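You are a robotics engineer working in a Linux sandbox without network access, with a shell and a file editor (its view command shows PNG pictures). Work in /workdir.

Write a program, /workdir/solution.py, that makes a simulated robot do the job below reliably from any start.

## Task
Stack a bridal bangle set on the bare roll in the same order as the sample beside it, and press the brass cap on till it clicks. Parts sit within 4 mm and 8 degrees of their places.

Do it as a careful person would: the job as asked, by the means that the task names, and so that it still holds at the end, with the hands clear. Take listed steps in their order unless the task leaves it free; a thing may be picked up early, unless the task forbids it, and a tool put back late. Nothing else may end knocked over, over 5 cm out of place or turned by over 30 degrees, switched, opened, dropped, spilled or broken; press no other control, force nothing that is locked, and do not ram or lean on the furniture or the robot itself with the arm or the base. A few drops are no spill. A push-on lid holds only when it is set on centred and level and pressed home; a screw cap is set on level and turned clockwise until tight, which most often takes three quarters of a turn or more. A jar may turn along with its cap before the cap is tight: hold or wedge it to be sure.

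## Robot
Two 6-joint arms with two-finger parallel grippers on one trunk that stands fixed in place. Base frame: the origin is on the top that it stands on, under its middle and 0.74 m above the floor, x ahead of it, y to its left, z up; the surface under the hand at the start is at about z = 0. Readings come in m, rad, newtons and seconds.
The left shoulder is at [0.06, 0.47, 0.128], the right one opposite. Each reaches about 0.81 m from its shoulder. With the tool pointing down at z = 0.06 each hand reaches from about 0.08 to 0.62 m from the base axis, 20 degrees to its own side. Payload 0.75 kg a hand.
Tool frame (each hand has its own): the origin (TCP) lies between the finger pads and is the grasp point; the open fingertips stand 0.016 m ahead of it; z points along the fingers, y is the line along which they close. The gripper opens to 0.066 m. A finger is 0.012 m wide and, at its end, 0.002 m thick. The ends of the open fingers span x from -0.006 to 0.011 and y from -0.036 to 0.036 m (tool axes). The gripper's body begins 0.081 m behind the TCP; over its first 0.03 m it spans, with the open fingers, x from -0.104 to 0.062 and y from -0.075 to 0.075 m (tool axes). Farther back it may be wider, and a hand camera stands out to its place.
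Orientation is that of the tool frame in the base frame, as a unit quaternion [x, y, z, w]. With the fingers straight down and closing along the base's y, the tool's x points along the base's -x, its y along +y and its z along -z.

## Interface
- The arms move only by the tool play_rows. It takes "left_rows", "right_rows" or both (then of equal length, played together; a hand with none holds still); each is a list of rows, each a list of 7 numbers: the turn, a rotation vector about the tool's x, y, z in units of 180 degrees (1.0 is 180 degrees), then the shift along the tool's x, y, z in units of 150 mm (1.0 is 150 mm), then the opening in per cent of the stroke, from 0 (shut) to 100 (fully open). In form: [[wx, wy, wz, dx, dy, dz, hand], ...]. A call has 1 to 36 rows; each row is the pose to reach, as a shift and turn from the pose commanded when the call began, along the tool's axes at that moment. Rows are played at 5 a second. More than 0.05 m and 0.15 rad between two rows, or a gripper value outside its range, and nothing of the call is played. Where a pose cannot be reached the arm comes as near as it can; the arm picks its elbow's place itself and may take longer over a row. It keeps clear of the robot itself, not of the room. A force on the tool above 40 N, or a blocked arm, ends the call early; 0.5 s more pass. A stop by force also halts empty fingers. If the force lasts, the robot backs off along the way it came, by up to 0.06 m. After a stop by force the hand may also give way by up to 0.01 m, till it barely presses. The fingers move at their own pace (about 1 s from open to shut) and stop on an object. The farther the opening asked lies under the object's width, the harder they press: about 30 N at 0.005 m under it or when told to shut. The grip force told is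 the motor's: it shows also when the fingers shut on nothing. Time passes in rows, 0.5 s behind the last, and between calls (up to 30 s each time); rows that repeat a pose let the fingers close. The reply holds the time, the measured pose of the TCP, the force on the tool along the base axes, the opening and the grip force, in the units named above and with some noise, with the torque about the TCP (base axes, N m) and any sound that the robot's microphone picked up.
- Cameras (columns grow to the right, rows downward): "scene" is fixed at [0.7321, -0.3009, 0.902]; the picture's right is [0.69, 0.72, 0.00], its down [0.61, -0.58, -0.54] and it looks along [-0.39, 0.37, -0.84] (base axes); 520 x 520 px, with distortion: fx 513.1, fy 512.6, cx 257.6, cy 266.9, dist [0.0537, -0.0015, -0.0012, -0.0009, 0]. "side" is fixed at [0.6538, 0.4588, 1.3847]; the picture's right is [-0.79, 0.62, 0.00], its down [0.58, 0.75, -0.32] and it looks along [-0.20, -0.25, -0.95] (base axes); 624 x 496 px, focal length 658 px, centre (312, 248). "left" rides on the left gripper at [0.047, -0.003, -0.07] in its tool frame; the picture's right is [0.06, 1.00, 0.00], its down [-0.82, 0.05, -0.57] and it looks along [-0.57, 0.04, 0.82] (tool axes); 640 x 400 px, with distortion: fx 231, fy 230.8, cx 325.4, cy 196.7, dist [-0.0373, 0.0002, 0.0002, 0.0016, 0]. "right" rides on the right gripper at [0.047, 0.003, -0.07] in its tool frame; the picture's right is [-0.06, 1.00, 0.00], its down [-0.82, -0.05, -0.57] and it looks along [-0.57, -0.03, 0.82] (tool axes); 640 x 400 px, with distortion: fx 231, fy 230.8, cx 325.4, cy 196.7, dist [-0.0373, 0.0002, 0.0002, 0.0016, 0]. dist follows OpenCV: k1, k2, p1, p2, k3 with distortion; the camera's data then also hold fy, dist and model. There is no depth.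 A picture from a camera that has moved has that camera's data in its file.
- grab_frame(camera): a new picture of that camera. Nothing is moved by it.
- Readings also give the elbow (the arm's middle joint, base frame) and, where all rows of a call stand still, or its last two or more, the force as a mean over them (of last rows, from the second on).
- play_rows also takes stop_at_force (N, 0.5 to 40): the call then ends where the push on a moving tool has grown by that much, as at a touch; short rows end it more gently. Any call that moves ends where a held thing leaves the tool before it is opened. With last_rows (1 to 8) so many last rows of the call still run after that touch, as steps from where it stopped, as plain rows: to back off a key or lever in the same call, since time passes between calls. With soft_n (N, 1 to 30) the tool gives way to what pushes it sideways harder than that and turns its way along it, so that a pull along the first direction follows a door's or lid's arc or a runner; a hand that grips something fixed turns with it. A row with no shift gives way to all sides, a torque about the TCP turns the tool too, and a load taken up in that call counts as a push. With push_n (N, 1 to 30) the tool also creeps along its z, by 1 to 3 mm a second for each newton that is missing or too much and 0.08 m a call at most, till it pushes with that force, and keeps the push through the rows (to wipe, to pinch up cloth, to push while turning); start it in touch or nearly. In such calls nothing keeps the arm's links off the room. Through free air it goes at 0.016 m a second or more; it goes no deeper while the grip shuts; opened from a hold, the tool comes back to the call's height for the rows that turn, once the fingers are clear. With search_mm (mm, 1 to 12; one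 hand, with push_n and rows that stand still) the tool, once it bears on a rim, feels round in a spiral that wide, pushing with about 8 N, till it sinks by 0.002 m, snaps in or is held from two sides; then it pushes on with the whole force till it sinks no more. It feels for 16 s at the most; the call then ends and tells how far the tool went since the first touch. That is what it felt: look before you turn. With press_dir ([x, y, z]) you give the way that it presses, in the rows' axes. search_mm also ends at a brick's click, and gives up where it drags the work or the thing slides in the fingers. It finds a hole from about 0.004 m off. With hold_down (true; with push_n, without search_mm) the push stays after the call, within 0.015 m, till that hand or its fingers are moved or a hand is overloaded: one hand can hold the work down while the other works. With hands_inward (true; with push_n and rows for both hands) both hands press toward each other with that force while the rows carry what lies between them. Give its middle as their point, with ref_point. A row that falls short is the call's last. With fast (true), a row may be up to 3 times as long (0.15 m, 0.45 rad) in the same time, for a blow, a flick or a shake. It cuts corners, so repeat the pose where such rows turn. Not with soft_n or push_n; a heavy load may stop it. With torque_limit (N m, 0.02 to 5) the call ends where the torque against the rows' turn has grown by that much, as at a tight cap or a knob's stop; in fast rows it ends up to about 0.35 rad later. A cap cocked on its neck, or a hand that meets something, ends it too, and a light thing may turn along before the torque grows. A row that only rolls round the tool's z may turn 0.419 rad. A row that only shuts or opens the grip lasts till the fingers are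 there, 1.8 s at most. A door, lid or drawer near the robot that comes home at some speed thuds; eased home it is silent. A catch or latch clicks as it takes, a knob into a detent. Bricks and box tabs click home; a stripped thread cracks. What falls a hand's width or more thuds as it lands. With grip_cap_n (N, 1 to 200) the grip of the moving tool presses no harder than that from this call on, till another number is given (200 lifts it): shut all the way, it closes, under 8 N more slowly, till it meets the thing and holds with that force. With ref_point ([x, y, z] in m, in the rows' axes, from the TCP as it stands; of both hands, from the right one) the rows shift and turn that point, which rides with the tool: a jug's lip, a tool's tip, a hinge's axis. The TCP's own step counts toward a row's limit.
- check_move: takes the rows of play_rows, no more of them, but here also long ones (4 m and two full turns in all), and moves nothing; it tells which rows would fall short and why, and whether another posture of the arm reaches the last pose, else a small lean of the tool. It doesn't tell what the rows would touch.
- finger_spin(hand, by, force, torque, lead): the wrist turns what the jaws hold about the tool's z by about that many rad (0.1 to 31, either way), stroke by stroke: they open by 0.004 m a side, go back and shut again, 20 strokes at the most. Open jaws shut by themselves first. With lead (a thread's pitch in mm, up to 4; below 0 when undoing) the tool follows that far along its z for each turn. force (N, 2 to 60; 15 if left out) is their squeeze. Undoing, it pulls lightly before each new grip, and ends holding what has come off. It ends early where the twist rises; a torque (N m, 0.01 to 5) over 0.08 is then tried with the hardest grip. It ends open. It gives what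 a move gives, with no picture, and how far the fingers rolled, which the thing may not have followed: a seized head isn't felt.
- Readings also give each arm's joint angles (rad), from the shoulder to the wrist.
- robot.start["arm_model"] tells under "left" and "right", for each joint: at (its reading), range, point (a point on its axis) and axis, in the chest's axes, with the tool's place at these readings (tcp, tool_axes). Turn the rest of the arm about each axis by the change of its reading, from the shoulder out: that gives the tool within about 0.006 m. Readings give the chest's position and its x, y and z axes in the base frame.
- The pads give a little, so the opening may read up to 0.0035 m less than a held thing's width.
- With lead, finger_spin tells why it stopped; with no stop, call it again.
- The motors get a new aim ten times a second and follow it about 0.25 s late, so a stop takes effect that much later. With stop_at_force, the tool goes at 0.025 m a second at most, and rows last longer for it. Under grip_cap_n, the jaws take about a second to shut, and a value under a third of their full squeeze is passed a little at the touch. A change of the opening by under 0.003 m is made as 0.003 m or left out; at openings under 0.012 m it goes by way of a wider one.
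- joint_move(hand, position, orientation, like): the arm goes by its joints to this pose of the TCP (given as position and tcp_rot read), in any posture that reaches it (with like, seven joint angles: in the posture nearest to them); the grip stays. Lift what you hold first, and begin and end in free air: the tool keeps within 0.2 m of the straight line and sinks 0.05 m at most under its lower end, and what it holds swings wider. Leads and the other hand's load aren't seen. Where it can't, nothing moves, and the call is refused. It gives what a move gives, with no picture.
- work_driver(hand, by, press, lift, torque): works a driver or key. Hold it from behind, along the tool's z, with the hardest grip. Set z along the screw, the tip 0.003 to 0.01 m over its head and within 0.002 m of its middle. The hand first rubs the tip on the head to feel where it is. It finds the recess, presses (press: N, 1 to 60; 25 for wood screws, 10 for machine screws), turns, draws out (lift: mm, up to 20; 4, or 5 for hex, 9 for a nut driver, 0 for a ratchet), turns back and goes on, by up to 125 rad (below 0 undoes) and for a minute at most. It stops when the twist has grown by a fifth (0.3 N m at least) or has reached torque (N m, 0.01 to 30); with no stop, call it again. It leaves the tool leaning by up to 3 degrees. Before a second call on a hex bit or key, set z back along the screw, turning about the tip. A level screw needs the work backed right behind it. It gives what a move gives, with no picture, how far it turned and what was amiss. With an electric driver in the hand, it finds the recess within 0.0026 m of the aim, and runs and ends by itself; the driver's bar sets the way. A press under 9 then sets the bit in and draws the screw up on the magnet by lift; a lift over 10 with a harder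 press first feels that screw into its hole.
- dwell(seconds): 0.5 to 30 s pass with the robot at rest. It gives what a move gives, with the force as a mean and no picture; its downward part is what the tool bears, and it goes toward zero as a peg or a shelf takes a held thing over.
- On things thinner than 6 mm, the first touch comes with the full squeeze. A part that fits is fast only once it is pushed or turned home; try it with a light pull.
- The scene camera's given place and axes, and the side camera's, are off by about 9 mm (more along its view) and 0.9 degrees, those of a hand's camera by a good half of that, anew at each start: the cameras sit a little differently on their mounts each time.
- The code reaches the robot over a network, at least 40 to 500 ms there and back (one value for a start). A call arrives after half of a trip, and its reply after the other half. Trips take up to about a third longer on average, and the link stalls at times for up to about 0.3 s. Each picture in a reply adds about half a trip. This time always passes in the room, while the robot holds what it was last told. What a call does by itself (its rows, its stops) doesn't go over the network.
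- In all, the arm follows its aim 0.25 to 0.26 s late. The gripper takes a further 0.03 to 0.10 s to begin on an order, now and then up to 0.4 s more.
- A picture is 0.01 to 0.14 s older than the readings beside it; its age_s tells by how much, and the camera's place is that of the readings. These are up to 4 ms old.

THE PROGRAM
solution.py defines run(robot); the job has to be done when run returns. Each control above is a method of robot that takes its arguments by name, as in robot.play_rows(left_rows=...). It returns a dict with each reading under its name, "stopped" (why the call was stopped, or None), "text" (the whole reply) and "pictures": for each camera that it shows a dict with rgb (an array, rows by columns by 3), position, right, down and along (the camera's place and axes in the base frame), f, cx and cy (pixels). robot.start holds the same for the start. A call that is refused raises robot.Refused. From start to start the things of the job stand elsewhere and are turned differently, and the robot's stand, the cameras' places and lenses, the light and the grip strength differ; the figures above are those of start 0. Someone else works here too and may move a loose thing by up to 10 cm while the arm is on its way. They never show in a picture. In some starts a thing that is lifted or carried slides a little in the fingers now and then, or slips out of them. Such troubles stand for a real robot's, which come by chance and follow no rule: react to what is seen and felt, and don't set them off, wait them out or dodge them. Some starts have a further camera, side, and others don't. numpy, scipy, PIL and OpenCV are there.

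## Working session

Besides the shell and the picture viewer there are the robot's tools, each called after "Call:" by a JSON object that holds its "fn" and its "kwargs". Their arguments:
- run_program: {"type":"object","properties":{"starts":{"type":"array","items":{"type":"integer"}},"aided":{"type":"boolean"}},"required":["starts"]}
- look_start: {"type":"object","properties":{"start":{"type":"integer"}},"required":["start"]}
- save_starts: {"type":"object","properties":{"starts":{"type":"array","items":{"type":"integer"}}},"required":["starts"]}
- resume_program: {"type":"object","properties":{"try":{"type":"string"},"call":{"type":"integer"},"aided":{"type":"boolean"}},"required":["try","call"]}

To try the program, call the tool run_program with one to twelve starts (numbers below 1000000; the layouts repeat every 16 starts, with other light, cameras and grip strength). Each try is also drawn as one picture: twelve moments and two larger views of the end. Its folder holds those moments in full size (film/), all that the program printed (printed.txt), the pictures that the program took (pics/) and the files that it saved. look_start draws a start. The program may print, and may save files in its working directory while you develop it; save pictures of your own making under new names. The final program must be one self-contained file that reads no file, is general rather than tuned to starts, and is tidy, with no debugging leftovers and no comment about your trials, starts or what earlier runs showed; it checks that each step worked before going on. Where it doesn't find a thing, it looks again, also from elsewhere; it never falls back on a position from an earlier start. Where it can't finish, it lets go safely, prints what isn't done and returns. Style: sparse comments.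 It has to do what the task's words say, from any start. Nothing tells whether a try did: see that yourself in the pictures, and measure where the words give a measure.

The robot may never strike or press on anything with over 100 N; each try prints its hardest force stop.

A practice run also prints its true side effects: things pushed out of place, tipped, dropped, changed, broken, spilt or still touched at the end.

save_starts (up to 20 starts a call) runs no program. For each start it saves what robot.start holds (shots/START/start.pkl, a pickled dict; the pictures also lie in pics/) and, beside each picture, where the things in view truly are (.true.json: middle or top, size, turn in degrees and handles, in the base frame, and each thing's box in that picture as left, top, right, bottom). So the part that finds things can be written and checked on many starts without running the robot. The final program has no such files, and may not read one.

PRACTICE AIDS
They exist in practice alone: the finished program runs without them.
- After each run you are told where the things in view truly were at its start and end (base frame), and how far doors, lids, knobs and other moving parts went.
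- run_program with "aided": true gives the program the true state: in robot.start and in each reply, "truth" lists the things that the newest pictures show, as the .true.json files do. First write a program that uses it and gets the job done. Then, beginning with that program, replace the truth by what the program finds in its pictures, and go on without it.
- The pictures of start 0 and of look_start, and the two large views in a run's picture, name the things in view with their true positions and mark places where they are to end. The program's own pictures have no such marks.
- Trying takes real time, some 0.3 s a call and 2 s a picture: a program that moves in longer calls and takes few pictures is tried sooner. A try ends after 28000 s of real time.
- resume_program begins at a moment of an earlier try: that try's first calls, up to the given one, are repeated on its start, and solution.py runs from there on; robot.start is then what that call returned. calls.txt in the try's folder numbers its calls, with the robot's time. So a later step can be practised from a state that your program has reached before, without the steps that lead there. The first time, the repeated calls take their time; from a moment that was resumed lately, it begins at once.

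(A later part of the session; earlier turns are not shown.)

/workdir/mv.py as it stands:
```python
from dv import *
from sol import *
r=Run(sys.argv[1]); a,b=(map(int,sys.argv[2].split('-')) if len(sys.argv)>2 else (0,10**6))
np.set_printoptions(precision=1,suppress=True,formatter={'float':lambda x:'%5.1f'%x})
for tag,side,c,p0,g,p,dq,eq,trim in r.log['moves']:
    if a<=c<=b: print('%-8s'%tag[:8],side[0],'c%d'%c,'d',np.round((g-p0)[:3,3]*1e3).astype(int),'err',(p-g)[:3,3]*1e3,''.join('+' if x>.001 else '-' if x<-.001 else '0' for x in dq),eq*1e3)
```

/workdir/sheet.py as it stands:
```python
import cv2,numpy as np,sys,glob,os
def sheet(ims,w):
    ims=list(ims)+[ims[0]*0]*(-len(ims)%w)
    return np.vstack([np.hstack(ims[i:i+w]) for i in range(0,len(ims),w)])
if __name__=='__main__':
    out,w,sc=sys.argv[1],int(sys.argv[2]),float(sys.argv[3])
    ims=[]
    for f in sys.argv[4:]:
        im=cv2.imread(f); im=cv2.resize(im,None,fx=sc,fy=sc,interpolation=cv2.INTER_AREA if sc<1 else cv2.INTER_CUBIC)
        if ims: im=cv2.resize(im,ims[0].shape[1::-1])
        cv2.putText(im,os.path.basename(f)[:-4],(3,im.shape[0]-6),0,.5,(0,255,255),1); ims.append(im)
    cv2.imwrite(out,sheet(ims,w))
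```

Call:
{"fn": "run_program", "kwargs": {"starts": [1,2,3,4,8,9,10,11,12,13,14,15], "aided": true}}

```text
start 1: the program ran to its end; ended at 775 s after 328 calls; force stops 0; side effects: none; picture: runs/011_start1/film.png
truly, at the start (base frame, m): bare bangle roll middle [0.316, 0.024, 0.078], turned 168.0 degrees; beaded gold bangle middle [0.259, -0.088, 0.015], turned 88.0 degrees; red bangle middle [0.535, 0.368, 0.012], turned -2.0 degrees; carved white bangle middle [0.491, -0.291, 0.014], turned -47.0 degrees; red bangle middle [0.365, 0.169, 0.013], turned 88.0 degrees; green bangle middle [0.357, -0.091, 0.013], turned 88.0 degrees; studded black bangle middle [0.466, 0.128, 0.014], turned -87.0 degrees; studded black bangle middle [0.256, -0.186, 0.014], turned 88.0 degrees; green bangle middle [0.368, 0.267, 0.013], turned 88.0 degrees; red bangle middle [0.364, -0.192, 0.013], turned 167.0 degrees; carved white bangle middle [0.407, 0.461, 0.013], turned -42.0 degrees; red bangle middle [0.452, -0.192, 0.013], turned 88.0 degrees; beaded gold bangle middle [0.531, 0.287, 0.014], turned 165.0 degrees; brass roll cap middle [0.479, 0.04, 0.021], turned -7.0 degrees; sample bangle set middle [0.249, 0.202, 0.085], turned 88.0 degrees; purple work board middle [0.349, 0.039, 0.005], turned 88.0 degrees
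truly, at the end (base frame, m): bare bangle roll middle [0.317, 0.024, 0.078], turned 168.0 degrees; beaded gold bangle middle [0.316, 0.024, 0.029], turned 110.0 degrees; red bangle middle [0.316, 0.024, 0.1], turned -16.0 degrees; carved white bangle middle [0.317, 0.025, 0.048], turned -8.0 degrees; red bangle middle [0.317, 0.025, 0.118], turned 61.0 degrees; green bangle middle [0.317, 0.023, 0.065], turned 98.0 degrees; studded black bangle middle [0.316, 0.023, 0.074], turned -107.0 degrees; studded black bangle middle [0.317, 0.024, 0.084], turned 95.0 degrees; green bangle middle [0.318, 0.023, 0.092], turned 27.0 degrees; red bangle middle [0.317, 0.024, 0.057], turned -171.0 degrees; carved white bangle middle [0.317, 0.023, 0.109], turned -126.0 degrees; red bangle middle [0.316, 0.024, 0.039], turned 114.0 degrees; beaded gold bangle middle [0.318, 0.024, 0.128], turned 114.0 degrees; brass roll cap middle [0.317, 0.024, 0.15], turned -20.0 degrees; boxed cuff middle [0.235, -0.645, 0.034], turned 180.0 degrees; blue bangle middle [0.351, -0.287, 0.013], turned 88.0 degrees
[c327 p115] Done: the bangles match the sample, and the cap clicked home.
[c328 p115] real 697 cpu 42

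start 2: the program ran to its end; ended at 769 s after 357 calls; force stops 0; side effects: none; picture: runs/011_start2/film.png
truly, at the start (base frame, m): bare bangle roll middle [0.32, -0.023, 0.078], turned 89.0 degrees; beaded gold bangle middle [0.27, -0.114, 0.015], turned -88.0 degrees; red bangle middle [0.53, 0.309, 0.013], turned -102.0 degrees; carved white bangle middle [0.511, -0.378, 0.014], turned -131.0 degrees; red bangle middle [0.365, 0.106, 0.013], turned 89.0 degrees; green bangle middle [0.359, -0.154, 0.013], turned 89.0 degrees; studded black bangle middle [0.532, 0.067, 0.012], turned -114.0 degrees; studded black bangle middle [0.277, -0.332, 0.014], turned -82.0 degrees; green bangle middle [0.361, 0.229, 0.013], turned 70.0 degrees; red bangle middle [0.357, -0.252, 0.013], turned 89.0 degrees; carved white bangle middle [0.368, 0.335, 0.014], turned 36.0 degrees; red bangle middle [0.513, -0.257, 0.013], turned -42.0 degrees; beaded gold bangle middle [0.509, 0.223, 0.015], turned -95.0 degrees; brass roll cap middle [0.442, -0.058, 0.021], turned 168.0 degrees; sample bangle set middle [0.249, 0.139, 0.085], turned 89.0 degrees; purple work board middle [0.35, -0.024, 0.005], turned 89.0 degrees
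truly, at the end (base frame, m): bare bangle roll middle [0.317, -0.023, 0.078], turned 90.0 degrees; beaded gold bangle middle [0.317, -0.024, 0.128], turned -131.0 degrees; red bangle middle [0.317, -0.025, 0.057], turned -141.0 degrees; carved white bangle middle [0.317, -0.022, 0.048], turned -78.0 degrees; red bangle middle [0.317, -0.024, 0.118], turned 78.0 degrees; green bangle middle [0.315, -0.023, 0.065], turned 152.0 degrees; studded black bangle middle [0.316, -0.023, 0.073], turned -138.0 degrees; studded black bangle middle [0.316, -0.023, 0.083], turned 26.0 degrees; green bangle middle [0.316, -0.023, 0.092], turned 91.0 degrees; red bangle middle [0.316, -0.022, 0.1], turned 113.0 degrees; carved white bangle middle [0.318, -0.024, 0.109], turned 4.0 degrees; red bangle middle [0.317, -0.024, 0.039], turned -12.0 degrees; beaded gold bangle middle [0.316, -0.023, 0.029], turned -107.0 degrees; brass roll cap middle [0.317, -0.023, 0.15], turned -157.0 degrees; blue bangle middle [0.355, -0.35, 0.013], turned 89.0 degrees; boxed cuff middle [0.235, -0.695, 0.034], turned 180.0 degrees
[c153 p59] Trying again: the green bangle caught on the roll's head.
[c356 p127] Done: the bangles match the sample, and the cap clicked home.
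[c357 p127] real 708 cpu 45

start 3: the program ran to its end; ended at 737 s after 336 calls; force stops 0; side effects: none; picture: runs/011_start3/film.png
truly, at the start (base frame, m): bare bangle roll middle [0.31, 0.118, 0.078], turned 90.0 degrees; beaded gold bangle middle [0.227, -0.024, 0.015], turned -65.0 degrees; red bangle middle [0.435, 0.425, 0.013], turned 143.0 degrees; carved white bangle middle [0.492, -0.29, 0.013], turned 36.0 degrees; red bangle middle [0.352, 0.248, 0.013], turned 90.0 degrees; green bangle middle [0.361, -0.008, 0.013], turned -95.0 degrees; studded black bangle middle [0.439, 0.229, 0.014], turned 87.0 degrees; studded black bangle middle [0.254, -0.11, 0.014], turned 90.0 degrees; green bangle middle [0.369, 0.328, 0.013], turned 80.0 degrees; red bangle middle [0.352, -0.11, 0.013], turned 90.0 degrees; carved white bangle middle [0.368, 0.529, 0.014], turned -20.0 degrees; red bangle middle [0.45, -0.11, 0.013], turned 90.0 degrees; beaded gold bangle middle [0.473, 0.335, 0.015], turned -169.0 degrees; brass roll cap middle [0.412, 0.103, 0.021], turned -90.0 degrees; sample bangle set middle [0.235, 0.278, 0.085], turned 90.0 degrees; purple work board middle [0.34, 0.118, 0.005], turned 90.0 degrees
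truly, at the end (base frame, m): bare bangle roll middle [0.31, 0.118, 0.078], turned 90.0 degrees; beaded gold bangle middle [0.312, 0.118, 0.128], turned -49.0 degrees; red bangle middle [0.31, 0.117, 0.039], turned 97.0 degrees; carved white bangle middle [0.311, 0.118, 0.109], turned 116.0 degrees; red bangle middle [0.311, 0.118, 0.057], turned 73.0 degrees; green bangle middle [0.312, 0.118, 0.092], turned -85.0 degrees; studded black bangle middle [0.311, 0.117, 0.074], turned 65.0 degrees; studded black bangle middle [0.31, 0.117, 0.084], turned 102.0 degrees; green bangle middle [0.31, 0.119, 0.065], turned 49.0 degrees; red bangle middle [0.312, 0.118, 0.1], turned 99.0 degrees; carved white bangle middle [0.311, 0.117, 0.048], turned -86.0 degrees; red bangle middle [0.31, 0.117, 0.118], turned 80.0 degrees; beaded gold bangle middle [0.311, 0.118, 0.029], turned 152.0 degrees; brass roll cap middle [0.31, 0.118, 0.15], turned -8.0 degrees; boxed cuff middle [0.235, -0.545, 0.034], turned 180.0 degrees; sample bangle set middle [0.235, 0.278, 0.085], turned 90.0 degrees
[c335 p115] Done: the bangles match the sample, and the cap clicked home.
[c336 p115] real 630 cpu 41

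start 4: the program ran to its end; ended at 772 s after 362 calls; force stops 0; side effects: none; picture: runs/011_start4/film.png
truly, at the start (base frame, m): bare bangle roll middle [0.315, 0.029, 0.078], turned 85.0 degrees; beaded gold bangle middle [0.221, -0.073, 0.015], turned 158.0 degrees; red bangle middle [0.441, 0.418, 0.013], turned 101.0 degrees; carved white bangle middle [0.5, -0.328, 0.012], turned 117.0 degrees; red bangle middle [0.345, 0.186, 0.013], turned 89.0 degrees; green bangle middle [0.34, -0.074, 0.013], turned 89.0 degrees; studded black bangle middle [0.444, 0.224, 0.014], turned -160.0 degrees; studded black bangle middle [0.249, -0.2, 0.014], turned -169.0 degrees; green bangle middle [0.347, 0.284, 0.013], turned 89.0 degrees; red bangle middle [0.331, -0.18, 0.013], turned -89.0 degrees; carved white bangle middle [0.349, 0.382, 0.014], turned 89.0 degrees; red bangle middle [0.472, -0.159, 0.013], turned 169.0 degrees; beaded gold bangle middle [0.51, 0.312, 0.014], turned -161.0 degrees; brass roll cap middle [0.46, 0.003, 0.021], turned -91.0 degrees; sample bangle set middle [0.229, 0.219, 0.085], turned 89.0 degrees; pink bangle middle [0.438, -0.076, 0.013], turned 89.0 degrees
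truly, at the end (base frame, m): bare bangle roll middle [0.315, 0.029, 0.078], turned 85.0 degrees; beaded gold bangle middle [0.316, 0.028, 0.128], turned 171.0 degrees; red bangle middle [0.314, 0.029, 0.039], turned 45.0 degrees; carved white bangle middle [0.315, 0.029, 0.109], turned 163.0 degrees; red bangle middle [0.316, 0.028, 0.118], turned 62.0 degrees; green bangle middle [0.315, 0.03, 0.065], turned 96.0 degrees; studded black bangle middle [0.316, 0.029, 0.073], turned 173.0 degrees; studded black bangle middle [0.316, 0.028, 0.083], turned 107.0 degrees; green bangle middle [0.316, 0.028, 0.092], turned 17.0 degrees; red bangle middle [0.315, 0.029, 0.057], turned -73.0 degrees; carved white bangle middle [0.314, 0.028, 0.048], turned 43.0 degrees; red bangle middle [0.315, 0.03, 0.1], turned -176.0 degrees; beaded gold bangle middle [0.315, 0.029, 0.029], turned 158.0 degrees; brass roll cap middle [0.315, 0.029, 0.15], turned -102.0 degrees; boxed cuff middle [0.235, -0.645, 0.034], turned 180.0 degrees; blue bangle middle [0.335, -0.27, 0.013], turned 89.0 degrees
[c179 p69] Trying again: the black bangle is not where it was.
[c203 p79] Trying again: the black bangle caught on the roll's head.
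[c361 p131] Done: the bangles match the sample, and the cap clicked home.
[c362 p131] real 721 cpu 48

start 8: the program ran to its end; ended at 698 s after 334 calls; force stops 0; side effects: none; picture: runs/011_start8/film.png
truly, at the start (base frame, m): bare bangle roll middle [0.315, 0.063, 0.078], turned 87.0 degrees; beaded gold bangle middle [0.253, -0.065, 0.015], turned 87.0 degrees; red bangle middle [0.533, 0.364, 0.012], turned -93.0 degrees; carved white bangle middle [0.46, -0.337, 0.014], turned -166.0 degrees; red bangle middle [0.363, 0.19, 0.013], turned 87.0 degrees; green bangle middle [0.351, -0.069, 0.013], turned 87.0 degrees; studded black bangle middle [0.514, 0.112, 0.014], turned -31.0 degrees; studded black bangle middle [0.261, -0.148, 0.014], turned 69.0 degrees; green bangle middle [0.386, 0.286, 0.013], turned 100.0 degrees; red bangle middle [0.347, -0.167, 0.013], turned 87.0 degrees; carved white bangle middle [0.372, 0.386, 0.014], turned 87.0 degrees; red bangle middle [0.445, -0.172, 0.013], turned 87.0 degrees; beaded gold bangle middle [0.498, 0.282, 0.015], turned 164.0 degrees; brass roll cap middle [0.421, 0.099, 0.021], turned -114.0 degrees; sample bangle set middle [0.248, 0.226, 0.085], turned 87.0 degrees; blue bangle middle [0.342, -0.265, 0.013], turned 87.0 degrees
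truly, at the end (base frame, m): bare bangle roll middle [0.315, 0.062, 0.078], turned 87.0 degrees; beaded gold bangle middle [0.316, 0.062, 0.029], turned 98.0 degrees; red bangle middle [0.315, 0.063, 0.039], turned -161.0 degrees; carved white bangle middle [0.315, 0.063, 0.109], turned -119.0 degrees; red bangle middle [0.314, 0.062, 0.1], turned 61.0 degrees; green bangle middle [0.316, 0.062, 0.092], turned 79.0 degrees; studded black bangle middle [0.316, 0.063, 0.073], turned -51.0 degrees; studded black bangle middle [0.315, 0.063, 0.083], turned 82.0 degrees; green bangle middle [0.315, 0.063, 0.065], turned 128.0 degrees; red bangle middle [0.315, 0.061, 0.118], turned 70.0 degrees; carved white bangle middle [0.316, 0.062, 0.048], turned 46.0 degrees; red bangle middle [0.316, 0.062, 0.057], turned 115.0 degrees; beaded gold bangle middle [0.314, 0.062, 0.128], turned 129.0 degrees; brass roll cap middle [0.315, 0.062, 0.15], turned -69.0 degrees; boxed cuff middle [0.235, -0.645, 0.034], turned 180.0 degrees; blue bangle middle [0.342, -0.265, 0.013], turned 87.0 degrees
[c333 p115] Done: the bangles match the sample, and the cap clicked home.
[c334 p115] real 647 cpu 45

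start 9: the program ran to its end; ended at 746 s after 333 calls; force stops 0; side effects: none; picture: runs/011_start9/film.png
truly, at the start (base frame, m): bare bangle roll middle [0.32, 0.073, 0.078], turned 90.0 degrees; beaded gold bangle middle [0.252, -0.074, 0.015], turned -173.0 degrees; red bangle middle [0.47, 0.449, 0.013], turned 163.0 degrees; carved white bangle middle [0.509, -0.277, 0.014], turned -86.0 degrees; red bangle middle [0.363, 0.203, 0.013], turned 90.0 degrees; green bangle middle [0.361, -0.057, 0.013], turned 90.0 degrees; studded black bangle middle [0.515, 0.155, 0.014], turned 169.0 degrees; studded black bangle middle [0.242, -0.219, 0.014], turned -77.0 degrees; green bangle middle [0.353, 0.323, 0.013], turned -77.0 degrees; red bangle middle [0.387, -0.172, 0.013], turned -163.0 degrees; carved white bangle middle [0.369, 0.417, 0.014], turned 155.0 degrees; red bangle middle [0.503, -0.168, 0.013], turned 133.0 degrees; beaded gold bangle middle [0.482, 0.3, 0.015], turned 126.0 degrees; brass roll cap middle [0.42, 0.119, 0.021], turned 64.0 degrees; sample bangle set middle [0.246, 0.234, 0.085], turned 90.0 degrees; blue bangle middle [0.359, -0.253, 0.013], turned 90.0 degrees
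truly, at the end (base frame, m): bare bangle roll middle [0.32, 0.074, 0.078], turned 90.0 degrees; beaded gold bangle middle [0.319, 0.075, 0.029], turned -159.0 degrees; red bangle middle [0.32, 0.074, 0.039], turned 110.0 degrees; carved white bangle middle [0.32, 0.074, 0.109], turned -42.0 degrees; red bangle middle [0.32, 0.074, 0.1], turned 63.0 degrees; green bangle middle [0.32, 0.074, 0.065], turned 81.0 degrees; studded black bangle middle [0.319, 0.074, 0.073], turned 136.0 degrees; studded black bangle middle [0.32, 0.074, 0.083], turned -20.0 degrees; green bangle middle [0.321, 0.073, 0.092], turned -140.0 degrees; red bangle middle [0.321, 0.074, 0.118], turned -141.0 degrees; carved white bangle middle [0.321, 0.074, 0.048], turned 122.0 degrees; red bangle middle [0.32, 0.073, 0.057], turned 167.0 degrees; beaded gold bangle middle [0.32, 0.075, 0.128], turned 92.0 degrees; brass roll cap middle [0.32, 0.074, 0.15], turned 109.0 degrees; boxed cuff middle [0.235, -0.645, 0.034], turned 180.0 degrees; sample bangle set middle [0.246, 0.234, 0.085], turned 90.0 degrees
[c332 p116] Done: the bangles match the sample, and the cap clicked home.
[c333 p116] real 688 cpu 41

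start 10: the program ran to its end; ended at 213 s after 100 calls; force stops 2, the hardest at 60 N; side effects: bs roll is still touched; picture: runs/011_start10/film.png
truly, at the start (base frame, m): bare bangle roll middle [0.319, 0.147, 0.078], turned 89.0 degrees; beaded gold bangle middle [0.236, 0.017, 0.015], turned 175.0 degrees; red bangle middle [0.508, 0.539, 0.013], turned 33.0 degrees; carved white bangle middle [0.477, -0.218, 0.014], turned 38.0 degrees; red bangle middle [0.364, 0.276, 0.013], turned 89.0 degrees; green bangle middle [0.355, 0.003, 0.013], turned 167.0 degrees; studded black bangle middle [0.491, 0.288, 0.014], turned 86.0 degrees; studded black bangle middle [0.248, -0.085, 0.014], turned 142.0 degrees; green bangle middle [0.366, 0.374, 0.013], turned 89.0 degrees; red bangle middle [0.393, -0.087, 0.013], turned -6.0 degrees; carved white bangle middle [0.342, 0.517, 0.014], turned 141.0 degrees; red bangle middle [0.523, -0.088, 0.011], turned -137.0 degrees; beaded gold bangle middle [0.468, 0.395, 0.015], turned 109.0 degrees; brass roll cap middle [0.487, 0.186, 0.021], turned -72.0 degrees; sample bangle set middle [0.247, 0.309, 0.085], turned 89.0 degrees; purple work board middle [0.349, 0.146, 0.005], turned 89.0 degrees
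truly, at the end (base frame, m): bare bangle roll middle [0.379, 0.17, 0.083], turned 79.0 degrees; beaded gold bangle middle [0.375, 0.175, 0.035], turned -177.0 degrees; red bangle middle [0.375, 0.175, 0.045], turned -34.0 degrees; carved white bangle middle [0.477, -0.218, 0.014], turned 38.0 degrees; red bangle middle [0.364, 0.276, 0.013], turned 89.0 degrees; green bangle middle [0.355, 0.003, 0.013], turned 167.0 degrees; studded black bangle middle [0.491, 0.288, 0.014], turned 86.0 degrees; studded black bangle middle [0.248, -0.086, 0.014], turned 142.0 degrees; green bangle middle [0.366, 0.374, 0.013], turned 89.0 degrees; red bangle middle [0.393, -0.087, 0.013], turned -6.0 degrees; carved white bangle middle [0.342, 0.517, 0.014], turned 141.0 degrees; red bangle middle [0.523, -0.088, 0.011], turned -137.0 degrees; beaded gold bangle middle [0.469, 0.395, 0.015], turned 109.0 degrees; brass roll cap middle [0.487, 0.186, 0.021], turned -72.0 degrees; purple work board middle [0.349, 0.146, 0.005], turned 89.0 degrees; pink bangle middle [0.456, 0.014, 0.013], turned 89.0 degrees
[c94 p37] Trying again: the left arm stopped: stopped in row 7 (left hand): the held thing left the tool; the commanded pose is now the measured one.
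[c96 p37] Not done: the left arm stopped: stopped in row 13 (left hand): the force on the tool passed its limit at 56 N (the readings are from after the stop); 
[c98 p37] Could not clear the hands: the left arm stopped: stopped in row 5 (left hand): the force on the tool passed its limit at 60 N (the readings are from a
[c100 p37] Could not clear the hands: the left arm stopped: stopped in row 11 (left hand): the arm was blocked; the commanded pose is now the measured one.
[c100 p37] real 179 cpu 17

start 11: the program ran to its end; ended at 892 s after 376 calls; force stops 0; side effects: none; picture: runs/011_start11/film.png
truly, at the start (base frame, m): bare bangle roll middle [0.323, 0.066, 0.078], turned 91.0 degrees; beaded gold bangle middle [0.262, -0.034, 0.015], turned -14.0 degrees; red bangle middle [0.389, 0.489, 0.013], turned -101.0 degrees; carved white bangle middle [0.508, -0.318, 0.014], turned -141.0 degrees; red bangle middle [0.363, 0.196, 0.013], turned 91.0 degrees; green bangle middle [0.366, -0.064, 0.013], turned 91.0 degrees; studded black bangle middle [0.472, 0.24, 0.014], turned -180.0 degrees; studded black bangle middle [0.27, -0.163, 0.014], turned 91.0 degrees; green bangle middle [0.362, 0.294, 0.013], turned 91.0 degrees; red bangle middle [0.368, -0.162, 0.013], turned 91.0 degrees; carved white bangle middle [0.361, 0.392, 0.014], turned 91.0 degrees; red bangle middle [0.475, -0.16, 0.013], turned 82.0 degrees; beaded gold bangle middle [0.515, 0.33, 0.015], turned -19.0 degrees; brass roll cap middle [0.429, 0.066, 0.021], turned -158.0 degrees; sample bangle set middle [0.246, 0.225, 0.085], turned 91.0 degrees; blue bangle middle [0.369, -0.26, 0.013], turned 91.0 degrees
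truly, at the end (base frame, m): bare bangle roll middle [0.323, 0.066, 0.078], turned 91.0 degrees; beaded gold bangle middle [0.323, 0.065, 0.029], turned -72.0 degrees; red bangle middle [0.324, 0.066, 0.039], turned 175.0 degrees; carved white bangle middle [0.323, 0.067, 0.048], turned -92.0 degrees; red bangle middle [0.323, 0.066, 0.118], turned 65.0 degrees; green bangle middle [0.323, 0.066, 0.065], turned 135.0 degrees; studded black bangle middle [0.323, 0.066, 0.073], turned 152.0 degrees; studded black bangle middle [0.322, 0.065, 0.083], turned 144.0 degrees; green bangle middle [0.324, 0.066, 0.092], turned 19.0 degrees; red bangle middle [0.324, 0.067, 0.1], turned 75.0 degrees; carved white bangle middle [0.324, 0.065, 0.109], turned 134.0 degrees; red bangle middle [0.324, 0.065, 0.057], turned 109.0 degrees; beaded gold bangle middle [0.324, 0.066, 0.128], turned -58.0 degrees; brass roll cap middle [0.323, 0.066, 0.15], turned -87.0 degrees; boxed cuff middle [0.235, -0.645, 0.034], turned 180.0 degrees; blue bangle middle [0.369, -0.26, 0.013], turned 91.0 degrees
[c105 p41] Trying again: the white bangle is not where it was.
[c170 p65] Trying again: the green bangle caught on the roll's head.
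[c375 p131] Done: the bangles match the sample, and the cap clicked home.
[c376 p131] real 797 cpu 50

start 12: the program ran to its end; ended at 802 s after 347 calls; force stops 0; side effects: none; picture: runs/011_start12/film.png
truly, at the start (base frame, m): bare bangle roll middle [0.338, 0.101, 0.078], turned -156.0 degrees; beaded gold bangle middle [0.271, -0.02, 0.015], turned 165.0 degrees; red bangle middle [0.44, 0.403, 0.013], turned -163.0 degrees; carved white bangle middle [0.437, -0.289, 0.014], turned 88.0 degrees; red bangle middle [0.357, 0.223, 0.013], turned 89.0 degrees; green bangle middle [0.353, -0.037, 0.013], turned 89.0 degrees; studded black bangle middle [0.518, 0.222, 0.014], turned -60.0 degrees; studded black bangle middle [0.218, -0.188, 0.014], turned -115.0 degrees; green bangle middle [0.359, 0.321, 0.013], turned 89.0 degrees; red bangle middle [0.351, -0.135, 0.013], turned 89.0 degrees; carved white bangle middle [0.361, 0.419, 0.014], turned 89.0 degrees; red bangle middle [0.477, -0.15, 0.013], turned -14.0 degrees; beaded gold bangle middle [0.457, 0.319, 0.015], turned 89.0 degrees; brass roll cap middle [0.476, 0.086, 0.021], turned -67.0 degrees; sample bangle set middle [0.241, 0.255, 0.085], turned 89.0 degrees; blue bangle middle [0.349, -0.233, 0.013], turned 89.0 degrees
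truly, at the end (base frame, m): bare bangle roll middle [0.338, 0.101, 0.078], turned -156.0 degrees; beaded gold bangle middle [0.337, 0.1, 0.029], turned 167.0 degrees; red bangle middle [0.338, 0.1, 0.039], turned 178.0 degrees; carved white bangle middle [0.337, 0.101, 0.109], turned 36.0 degrees; red bangle middle [0.339, 0.102, 0.057], turned 75.0 degrees; green bangle middle [0.338, 0.101, 0.065], turned 97.0 degrees; studded black bangle middle [0.338, 0.101, 0.073], turned -95.0 degrees; studded black bangle middle [0.34, 0.101, 0.083], turned -68.0 degrees; green bangle middle [0.338, 0.101, 0.092], turned 151.0 degrees; red bangle middle [0.338, 0.101, 0.1], turned 101.0 degrees; carved white bangle middle [0.339, 0.1, 0.048], turned 46.0 degrees; red bangle middle [0.338, 0.1, 0.118], turned -22.0 degrees; beaded gold bangle middle [0.338, 0.102, 0.128], turned 56.0 degrees; brass roll cap middle [0.338, 0.101, 0.15], turned -78.0 degrees; boxed cuff middle [0.235, -0.645, 0.034], turned 180.0 degrees; sample bangle set middle [0.241, 0.255, 0.085], turned 89.0 degrees
[c211 p76] Trying again: the green bangle is not where it was.
[c346 p121] Done: the bangles match the sample, and the cap clicked home.
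[c347 p121] real 687 cpu 44

start 13: the program ran to its end; ended at 914 s after 382 calls; force stops 0; side effects: none; picture: runs/011_start13/film.png
truly, at the start (base frame, m): bare bangle roll middle [0.312, 0.097, 0.078], turned 67.0 degrees; beaded gold bangle middle [0.257, -0.011, 0.015], turned 87.0 degrees; red bangle middle [0.501, 0.482, 0.013], turned 48.0 degrees; carved white bangle middle [0.515, -0.205, 0.011], turned -169.0 degrees; red bangle middle [0.361, 0.236, 0.013], turned 174.0 degrees; green bangle middle [0.358, -0.03, 0.013], turned 175.0 degrees; studded black bangle middle [0.453, 0.194, 0.014], turned -45.0 degrees; studded black bangle middle [0.275, -0.091, 0.014], turned -178.0 degrees; green bangle middle [0.372, 0.342, 0.013], turned 87.0 degrees; red bangle middle [0.35, -0.113, 0.013], turned 87.0 degrees; carved white bangle middle [0.351, 0.475, 0.014], turned 118.0 degrees; red bangle middle [0.515, -0.102, 0.012], turned -84.0 degrees; beaded gold bangle middle [0.527, 0.344, 0.015], turned -103.0 degrees; brass roll cap middle [0.521, 0.091, 0.02], turned -84.0 degrees; sample bangle set middle [0.252, 0.28, 0.085], turned 87.0 degrees; blue bangle middle [0.345, -0.211, 0.013], turned 87.0 degrees
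truly, at the end (base frame, m): bare bangle roll middle [0.312, 0.097, 0.078], turned 67.0 degrees; beaded gold bangle middle [0.313, 0.096, 0.128], turned 30.0 degrees; red bangle middle [0.312, 0.096, 0.039], turned -9.0 degrees; carved white bangle middle [0.312, 0.096, 0.109], turned -122.0 degrees; red bangle middle [0.313, 0.096, 0.118], turned 156.0 degrees; green bangle middle [0.313, 0.095, 0.065], turned 177.0 degrees; studded black bangle middle [0.313, 0.096, 0.073], turned -66.0 degrees; studded black bangle middle [0.312, 0.097, 0.083], turned -177.0 degrees; green bangle middle [0.312, 0.096, 0.092], turned 30.0 degrees; red bangle middle [0.312, 0.097, 0.1], turned 94.0 degrees; carved white bangle middle [0.313, 0.097, 0.048], turned 62.0 degrees; red bangle middle [0.313, 0.097, 0.057], turned -21.0 degrees; beaded gold bangle middle [0.312, 0.097, 0.029], turned -142.0 degrees; brass roll cap middle [0.312, 0.097, 0.15], turned -114.0 degrees; sample bangle set middle [0.252, 0.28, 0.085], turned 87.0 degrees; boxed cuff middle [0.235, -0.645, 0.034], turned 180.0 degrees
[c126 p47] Trying again: the red bangle is not where it was.
[c343 p119] Trying again: the cap did not click.
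[c381 p129] Done: the bangles match the sample, and the cap clicked home.
[c382 p129] real 829 cpu 48

start 14: the program ran to its end; ended at 733 s after 342 calls; force stops 0; side effects: none; picture: runs/011_start14/film.png
truly, at the start (base frame, m): bare bangle roll middle [0.317, 0.083, 0.078], turned 90.0 degrees; beaded gold bangle middle [0.26, -0.073, 0.015], turned 50.0 degrees; red bangle middle [0.462, 0.438, 0.013], turned 120.0 degrees; carved white bangle middle [0.496, -0.254, 0.014], turned -63.0 degrees; red bangle middle [0.359, 0.213, 0.013], turned 90.0 degrees; green bangle middle [0.362, -0.022, 0.013], turned 173.0 degrees; studded black bangle middle [0.455, 0.17, 0.014], turned 85.0 degrees; studded black bangle middle [0.241, -0.186, 0.014], turned 15.0 degrees; green bangle middle [0.359, 0.311, 0.013], turned 90.0 degrees; red bangle middle [0.39, -0.15, 0.013], turned -169.0 degrees; carved white bangle middle [0.358, 0.409, 0.014], turned 90.0 degrees; red bangle middle [0.501, -0.16, 0.013], turned 93.0 degrees; beaded gold bangle middle [0.498, 0.325, 0.015], turned -49.0 degrees; brass roll cap middle [0.503, 0.068, 0.021], turned 118.0 degrees; sample bangle set middle [0.242, 0.243, 0.085], turned 90.0 degrees; purple work board middle [0.347, 0.083, 0.005], turned 90.0 degrees
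truly, at the end (base frame, m): bare bangle roll middle [0.318, 0.084, 0.078], turned 91.0 degrees; beaded gold bangle middle [0.318, 0.082, 0.029], turned 65.0 degrees; red bangle middle [0.319, 0.083, 0.039], turned 70.0 degrees; carved white bangle middle [0.318, 0.083, 0.109], turned -22.0 degrees; red bangle middle [0.319, 0.084, 0.1], turned 76.0 degrees; green bangle middle [0.319, 0.083, 0.092], turned -177.0 degrees; studded black bangle middle [0.319, 0.084, 0.073], turned 67.0 degrees; studded black bangle middle [0.32, 0.084, 0.083], turned -67.0 degrees; green bangle middle [0.319, 0.084, 0.065], turned 27.0 degrees; red bangle middle [0.318, 0.084, 0.118], turned 177.0 degrees; carved white bangle middle [0.319, 0.083, 0.048], turned 39.0 degrees; red bangle middle [0.319, 0.083, 0.057], turned 112.0 degrees; beaded gold bangle middle [0.317, 0.084, 0.128], turned -87.0 degrees; brass roll cap middle [0.318, 0.084, 0.15], turned 103.0 degrees; boxed cuff middle [0.235, -0.545, 0.034], turned 180.0 degrees; boxed cuff middle [0.235, -0.64, 0.034], turned 180.0 degrees
[c102 p40] Trying again: the white bangle is not where it was.
[c341 p121] Done: the bangles match the sample, and the cap clicked home.
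[c342 p121] real 691 cpu 43

start 15: the program ran to its end; ended at 704 s after 333 calls; force stops 0; side effects: none; picture: runs/011_start15/film.png
truly, at the start (base frame, m): bare bangle roll middle [0.31, 0.024, 0.078], turned 88.0 degrees; beaded gold bangle middle [0.226, -0.1, 0.015], turned 0.0 degrees; red bangle middle [0.501, 0.427, 0.012], turned 0.0 degrees; carved white bangle middle [0.478, -0.325, 0.014], turned 64.0 degrees; red bangle middle [0.356, 0.166, 0.013], turned -167.0 degrees; green bangle middle [0.328, -0.084, 0.013], turned 125.0 degrees; studded black bangle middle [0.498, 0.128, 0.014], turned 114.0 degrees; studded black bangle middle [0.236, -0.223, 0.014], turned 132.0 degrees; green bangle middle [0.358, 0.251, 0.013], turned 88.0 degrees; red bangle middle [0.346, -0.205, 0.013], turned 88.0 degrees; carved white bangle middle [0.351, 0.429, 0.014], turned 135.0 degrees; red bangle middle [0.479, -0.23, 0.013], turned 74.0 degrees; beaded gold bangle middle [0.453, 0.222, 0.015], turned 5.0 degrees; brass roll cap middle [0.464, 0.039, 0.021], turned -107.0 degrees; sample bangle set middle [0.24, 0.186, 0.085], turned 88.0 degrees; pink bangle middle [0.447, -0.11, 0.013], turned 88.0 degrees
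truly, at the end (base frame, m): bare bangle roll middle [0.31, 0.024, 0.078], turned 88.0 degrees; beaded gold bangle middle [0.311, 0.023, 0.029], turned 14.0 degrees; red bangle middle [0.311, 0.023, 0.039], turned -78.0 degrees; carved white bangle middle [0.311, 0.024, 0.048], turned 110.0 degrees; red bangle middle [0.31, 0.023, 0.118], turned 167.0 degrees; green bangle middle [0.311, 0.024, 0.065], turned 144.0 degrees; studded black bangle middle [0.311, 0.023, 0.073], turned 92.0 degrees; studded black bangle middle [0.311, 0.023, 0.083], turned 151.0 degrees; green bangle middle [0.311, 0.023, 0.092], turned 133.0 degrees; red bangle middle [0.311, 0.023, 0.1], turned 109.0 degrees; carved white bangle middle [0.311, 0.023, 0.109], turned 84.0 degrees; red bangle middle [0.311, 0.023, 0.057], turned 108.0 degrees; beaded gold bangle middle [0.31, 0.024, 0.128], turned -23.0 degrees; brass roll cap middle [0.31, 0.024, 0.15], turned -122.0 degrees; blue bangle middle [0.344, -0.303, 0.013], turned 88.0 degrees; boxed cuff middle [0.235, -0.695, 0.034], turned 180.0 degrees
[c332 p116] Done: the bangles match the sample, and the cap clicked home.
[c333 p116] real 679 cpu 42
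```

```bash
cd /workdir && tail -22 runs/011_start10/dev.txt | cut -c1-330; python3 mv.py 011_start10 84-100; python3 dv.py 011_start10 4 1.5 180,20,460,300 34-37
```

```text
[c79 p32] plan red [0.5178 0.5296 0.0129] 0.07 left 0.24 0.13
[c82 p33] sight red [ 0.0347 -0.0197 -0.0481] [0.5175 0.5278 0.0126] [0.0055 0.0098 0.9999] 0.86 1.0
[c82 p33] plan red [0.5175 0.5278 0.0126] 0.07 left 0.24 0.13
[c84 p34] sight red [ 0.2417  0.1537 -0.2593] [0.5177 0.528  0.0124] [0.0063 0.0128 0.9999] 0.96 1.0
[c86 p34] gripped 0.0578 33.2 [-0.7345  0.6088 -0.6822] 6.9
[c88 p35] held red 0.0578 [-0.3566  0.0205  0.4293] [ 0.725  -0.4372 -0.1774] 0.97 0.85
[c90 p36] held red 0.0578 [0.8292 0.0109 4.9822] [-0.8151 -2.5136  0.1592] 0.94 0.9
[c90 p36] roll [ 0.0503  0.5288 -0.0439] [0.3231 0.1395 0.1372] 0.85 0.78
[c92 p37] held red 0.0578 [ 0.1146 -0.0105 -0.1883] [ 0.0187  0.1044 -0.0037] 0.94 0.9
[c92 p37] roll [-0.2258 -0.0256 -0.2654] [0.3228 0.1395 0.137 ] 0.84 0.82
[c93 p37] NOTE play_rows stopped in row 7 (left hand): the held thing left the tool; the commanded pose is now the measured one ['stopped in row 7 (left hand): the held thing left the tool; the commanded pose is now the measured one']
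[c94 p37] Trying again: the left arm stopped: stopped in row 7 (left hand): the held thing left the tool; the commanded pose is now the measured one.
[c95 p37] NOTE play_rows stopped in row 13 (left hand): the force on the tool passed its limit at 56 N (the readings are from after the stop); the commanded pose is now the measured one ['stops so far: 1, the hardest at 56 N', 'stopped in row 13 (left hand): the force on the tool passed its limit at 56 N (the readings are from a
[c96 p37] NOTE joint_move None ['stops so far: 1, the hardest at 56 N']
[c96 p37] Not done: the left arm stopped: stopped in row 13 (left hand): the force on the tool passed its limit at 56 N (the readings are from after the stop); the commanded pose is now the measured one. Still to go on the roll: red bangle, white bangle, red bangle, green bangle, black bangle, black bangle, green bangle, red ban
[c97 p37] NOTE play_rows stopped in row 5 (left hand): the force on the tool passed its limit at 60 N (the readings are from after the stop); the commanded pose is now the measured one ['stops so far: 2, the hardest at 60 N', 'stopped in row 5 (left hand): the force on the tool passed its limit at 60 N (the readings are from aft
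[c98 p37] NOTE joint_move None ['stops so far: 2, the hardest at 60 N']
[c98 p37] Could not clear the hands: the left arm stopped: stopped in row 5 (left hand): the force on the tool passed its limit at 60 N (the readings are from after the stop); the commanded pose is now the measured one.
[c99 p37] NOTE play_rows stopped in row 11 (left hand): the arm was blocked; the commanded pose is now the measured one ['stops so far: 3, the hardest at 60 N', 'stopped in row 11 (left hand): the arm was blocked; the commanded pose is now the measured one']
[c100 p37] NOTE joint_move None ['stops so far: 3, the hardest at 60 N']
[c100 p37] Could not clear the hands: the left arm stopped: stopped in row 11 (left hand): the arm was blocked; the commanded pose is now the measured one.
[c100 p37] real 179 cpu 17
approach l c85 d [  0   0 -23] err [ -0.3   0.8   0.8] 0++0-+ [  0.1   4.0  -4.2  -6.5   4.8   4.3]
pick     l c87 d [ 1 -1 41] err [ -0.5  -0.6  -0.3] ----++ [ -0.7   0.8  -2.1   5.7   0.4  -5.4]
travel   l c89 d [-195 -390  115] err [  0.9  -0.1   0.8] ---++- [ -2.9  -0.3   2.7   3.1  -0.2  -4.8]
travel   l c91 d [  0   0 -14] err [  0.0   0.2   0.1] ++--++ [  1.0   1.6  -2.1  -3.0   2.5   3.6]
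thread   l c94 d [  0   0 -18] err [  0.3   0.1   5.2] 0++--+ [ -0.3   8.5   5.3  -0.6  -5.4  -2.6]
travel   l c96 d [ 71 -70 -71] err [ -1.3  -3.2  72.2] ++---+ [  2.4  90.7  84.3   9.0 -99.8  16.7]
travel   l c98 d [  1   3 -72] err [ -0.9  -3.5  72.4] ++++-+ [  0.6 107.1  54.1  14.5 -60.2  11.7]
travel   l c100 d [-55 406 101] err [ 50.1 -317.2 -97.0] +-+++- [728.2 -533.9 302.5  65.8 349.1 -265.7]
```

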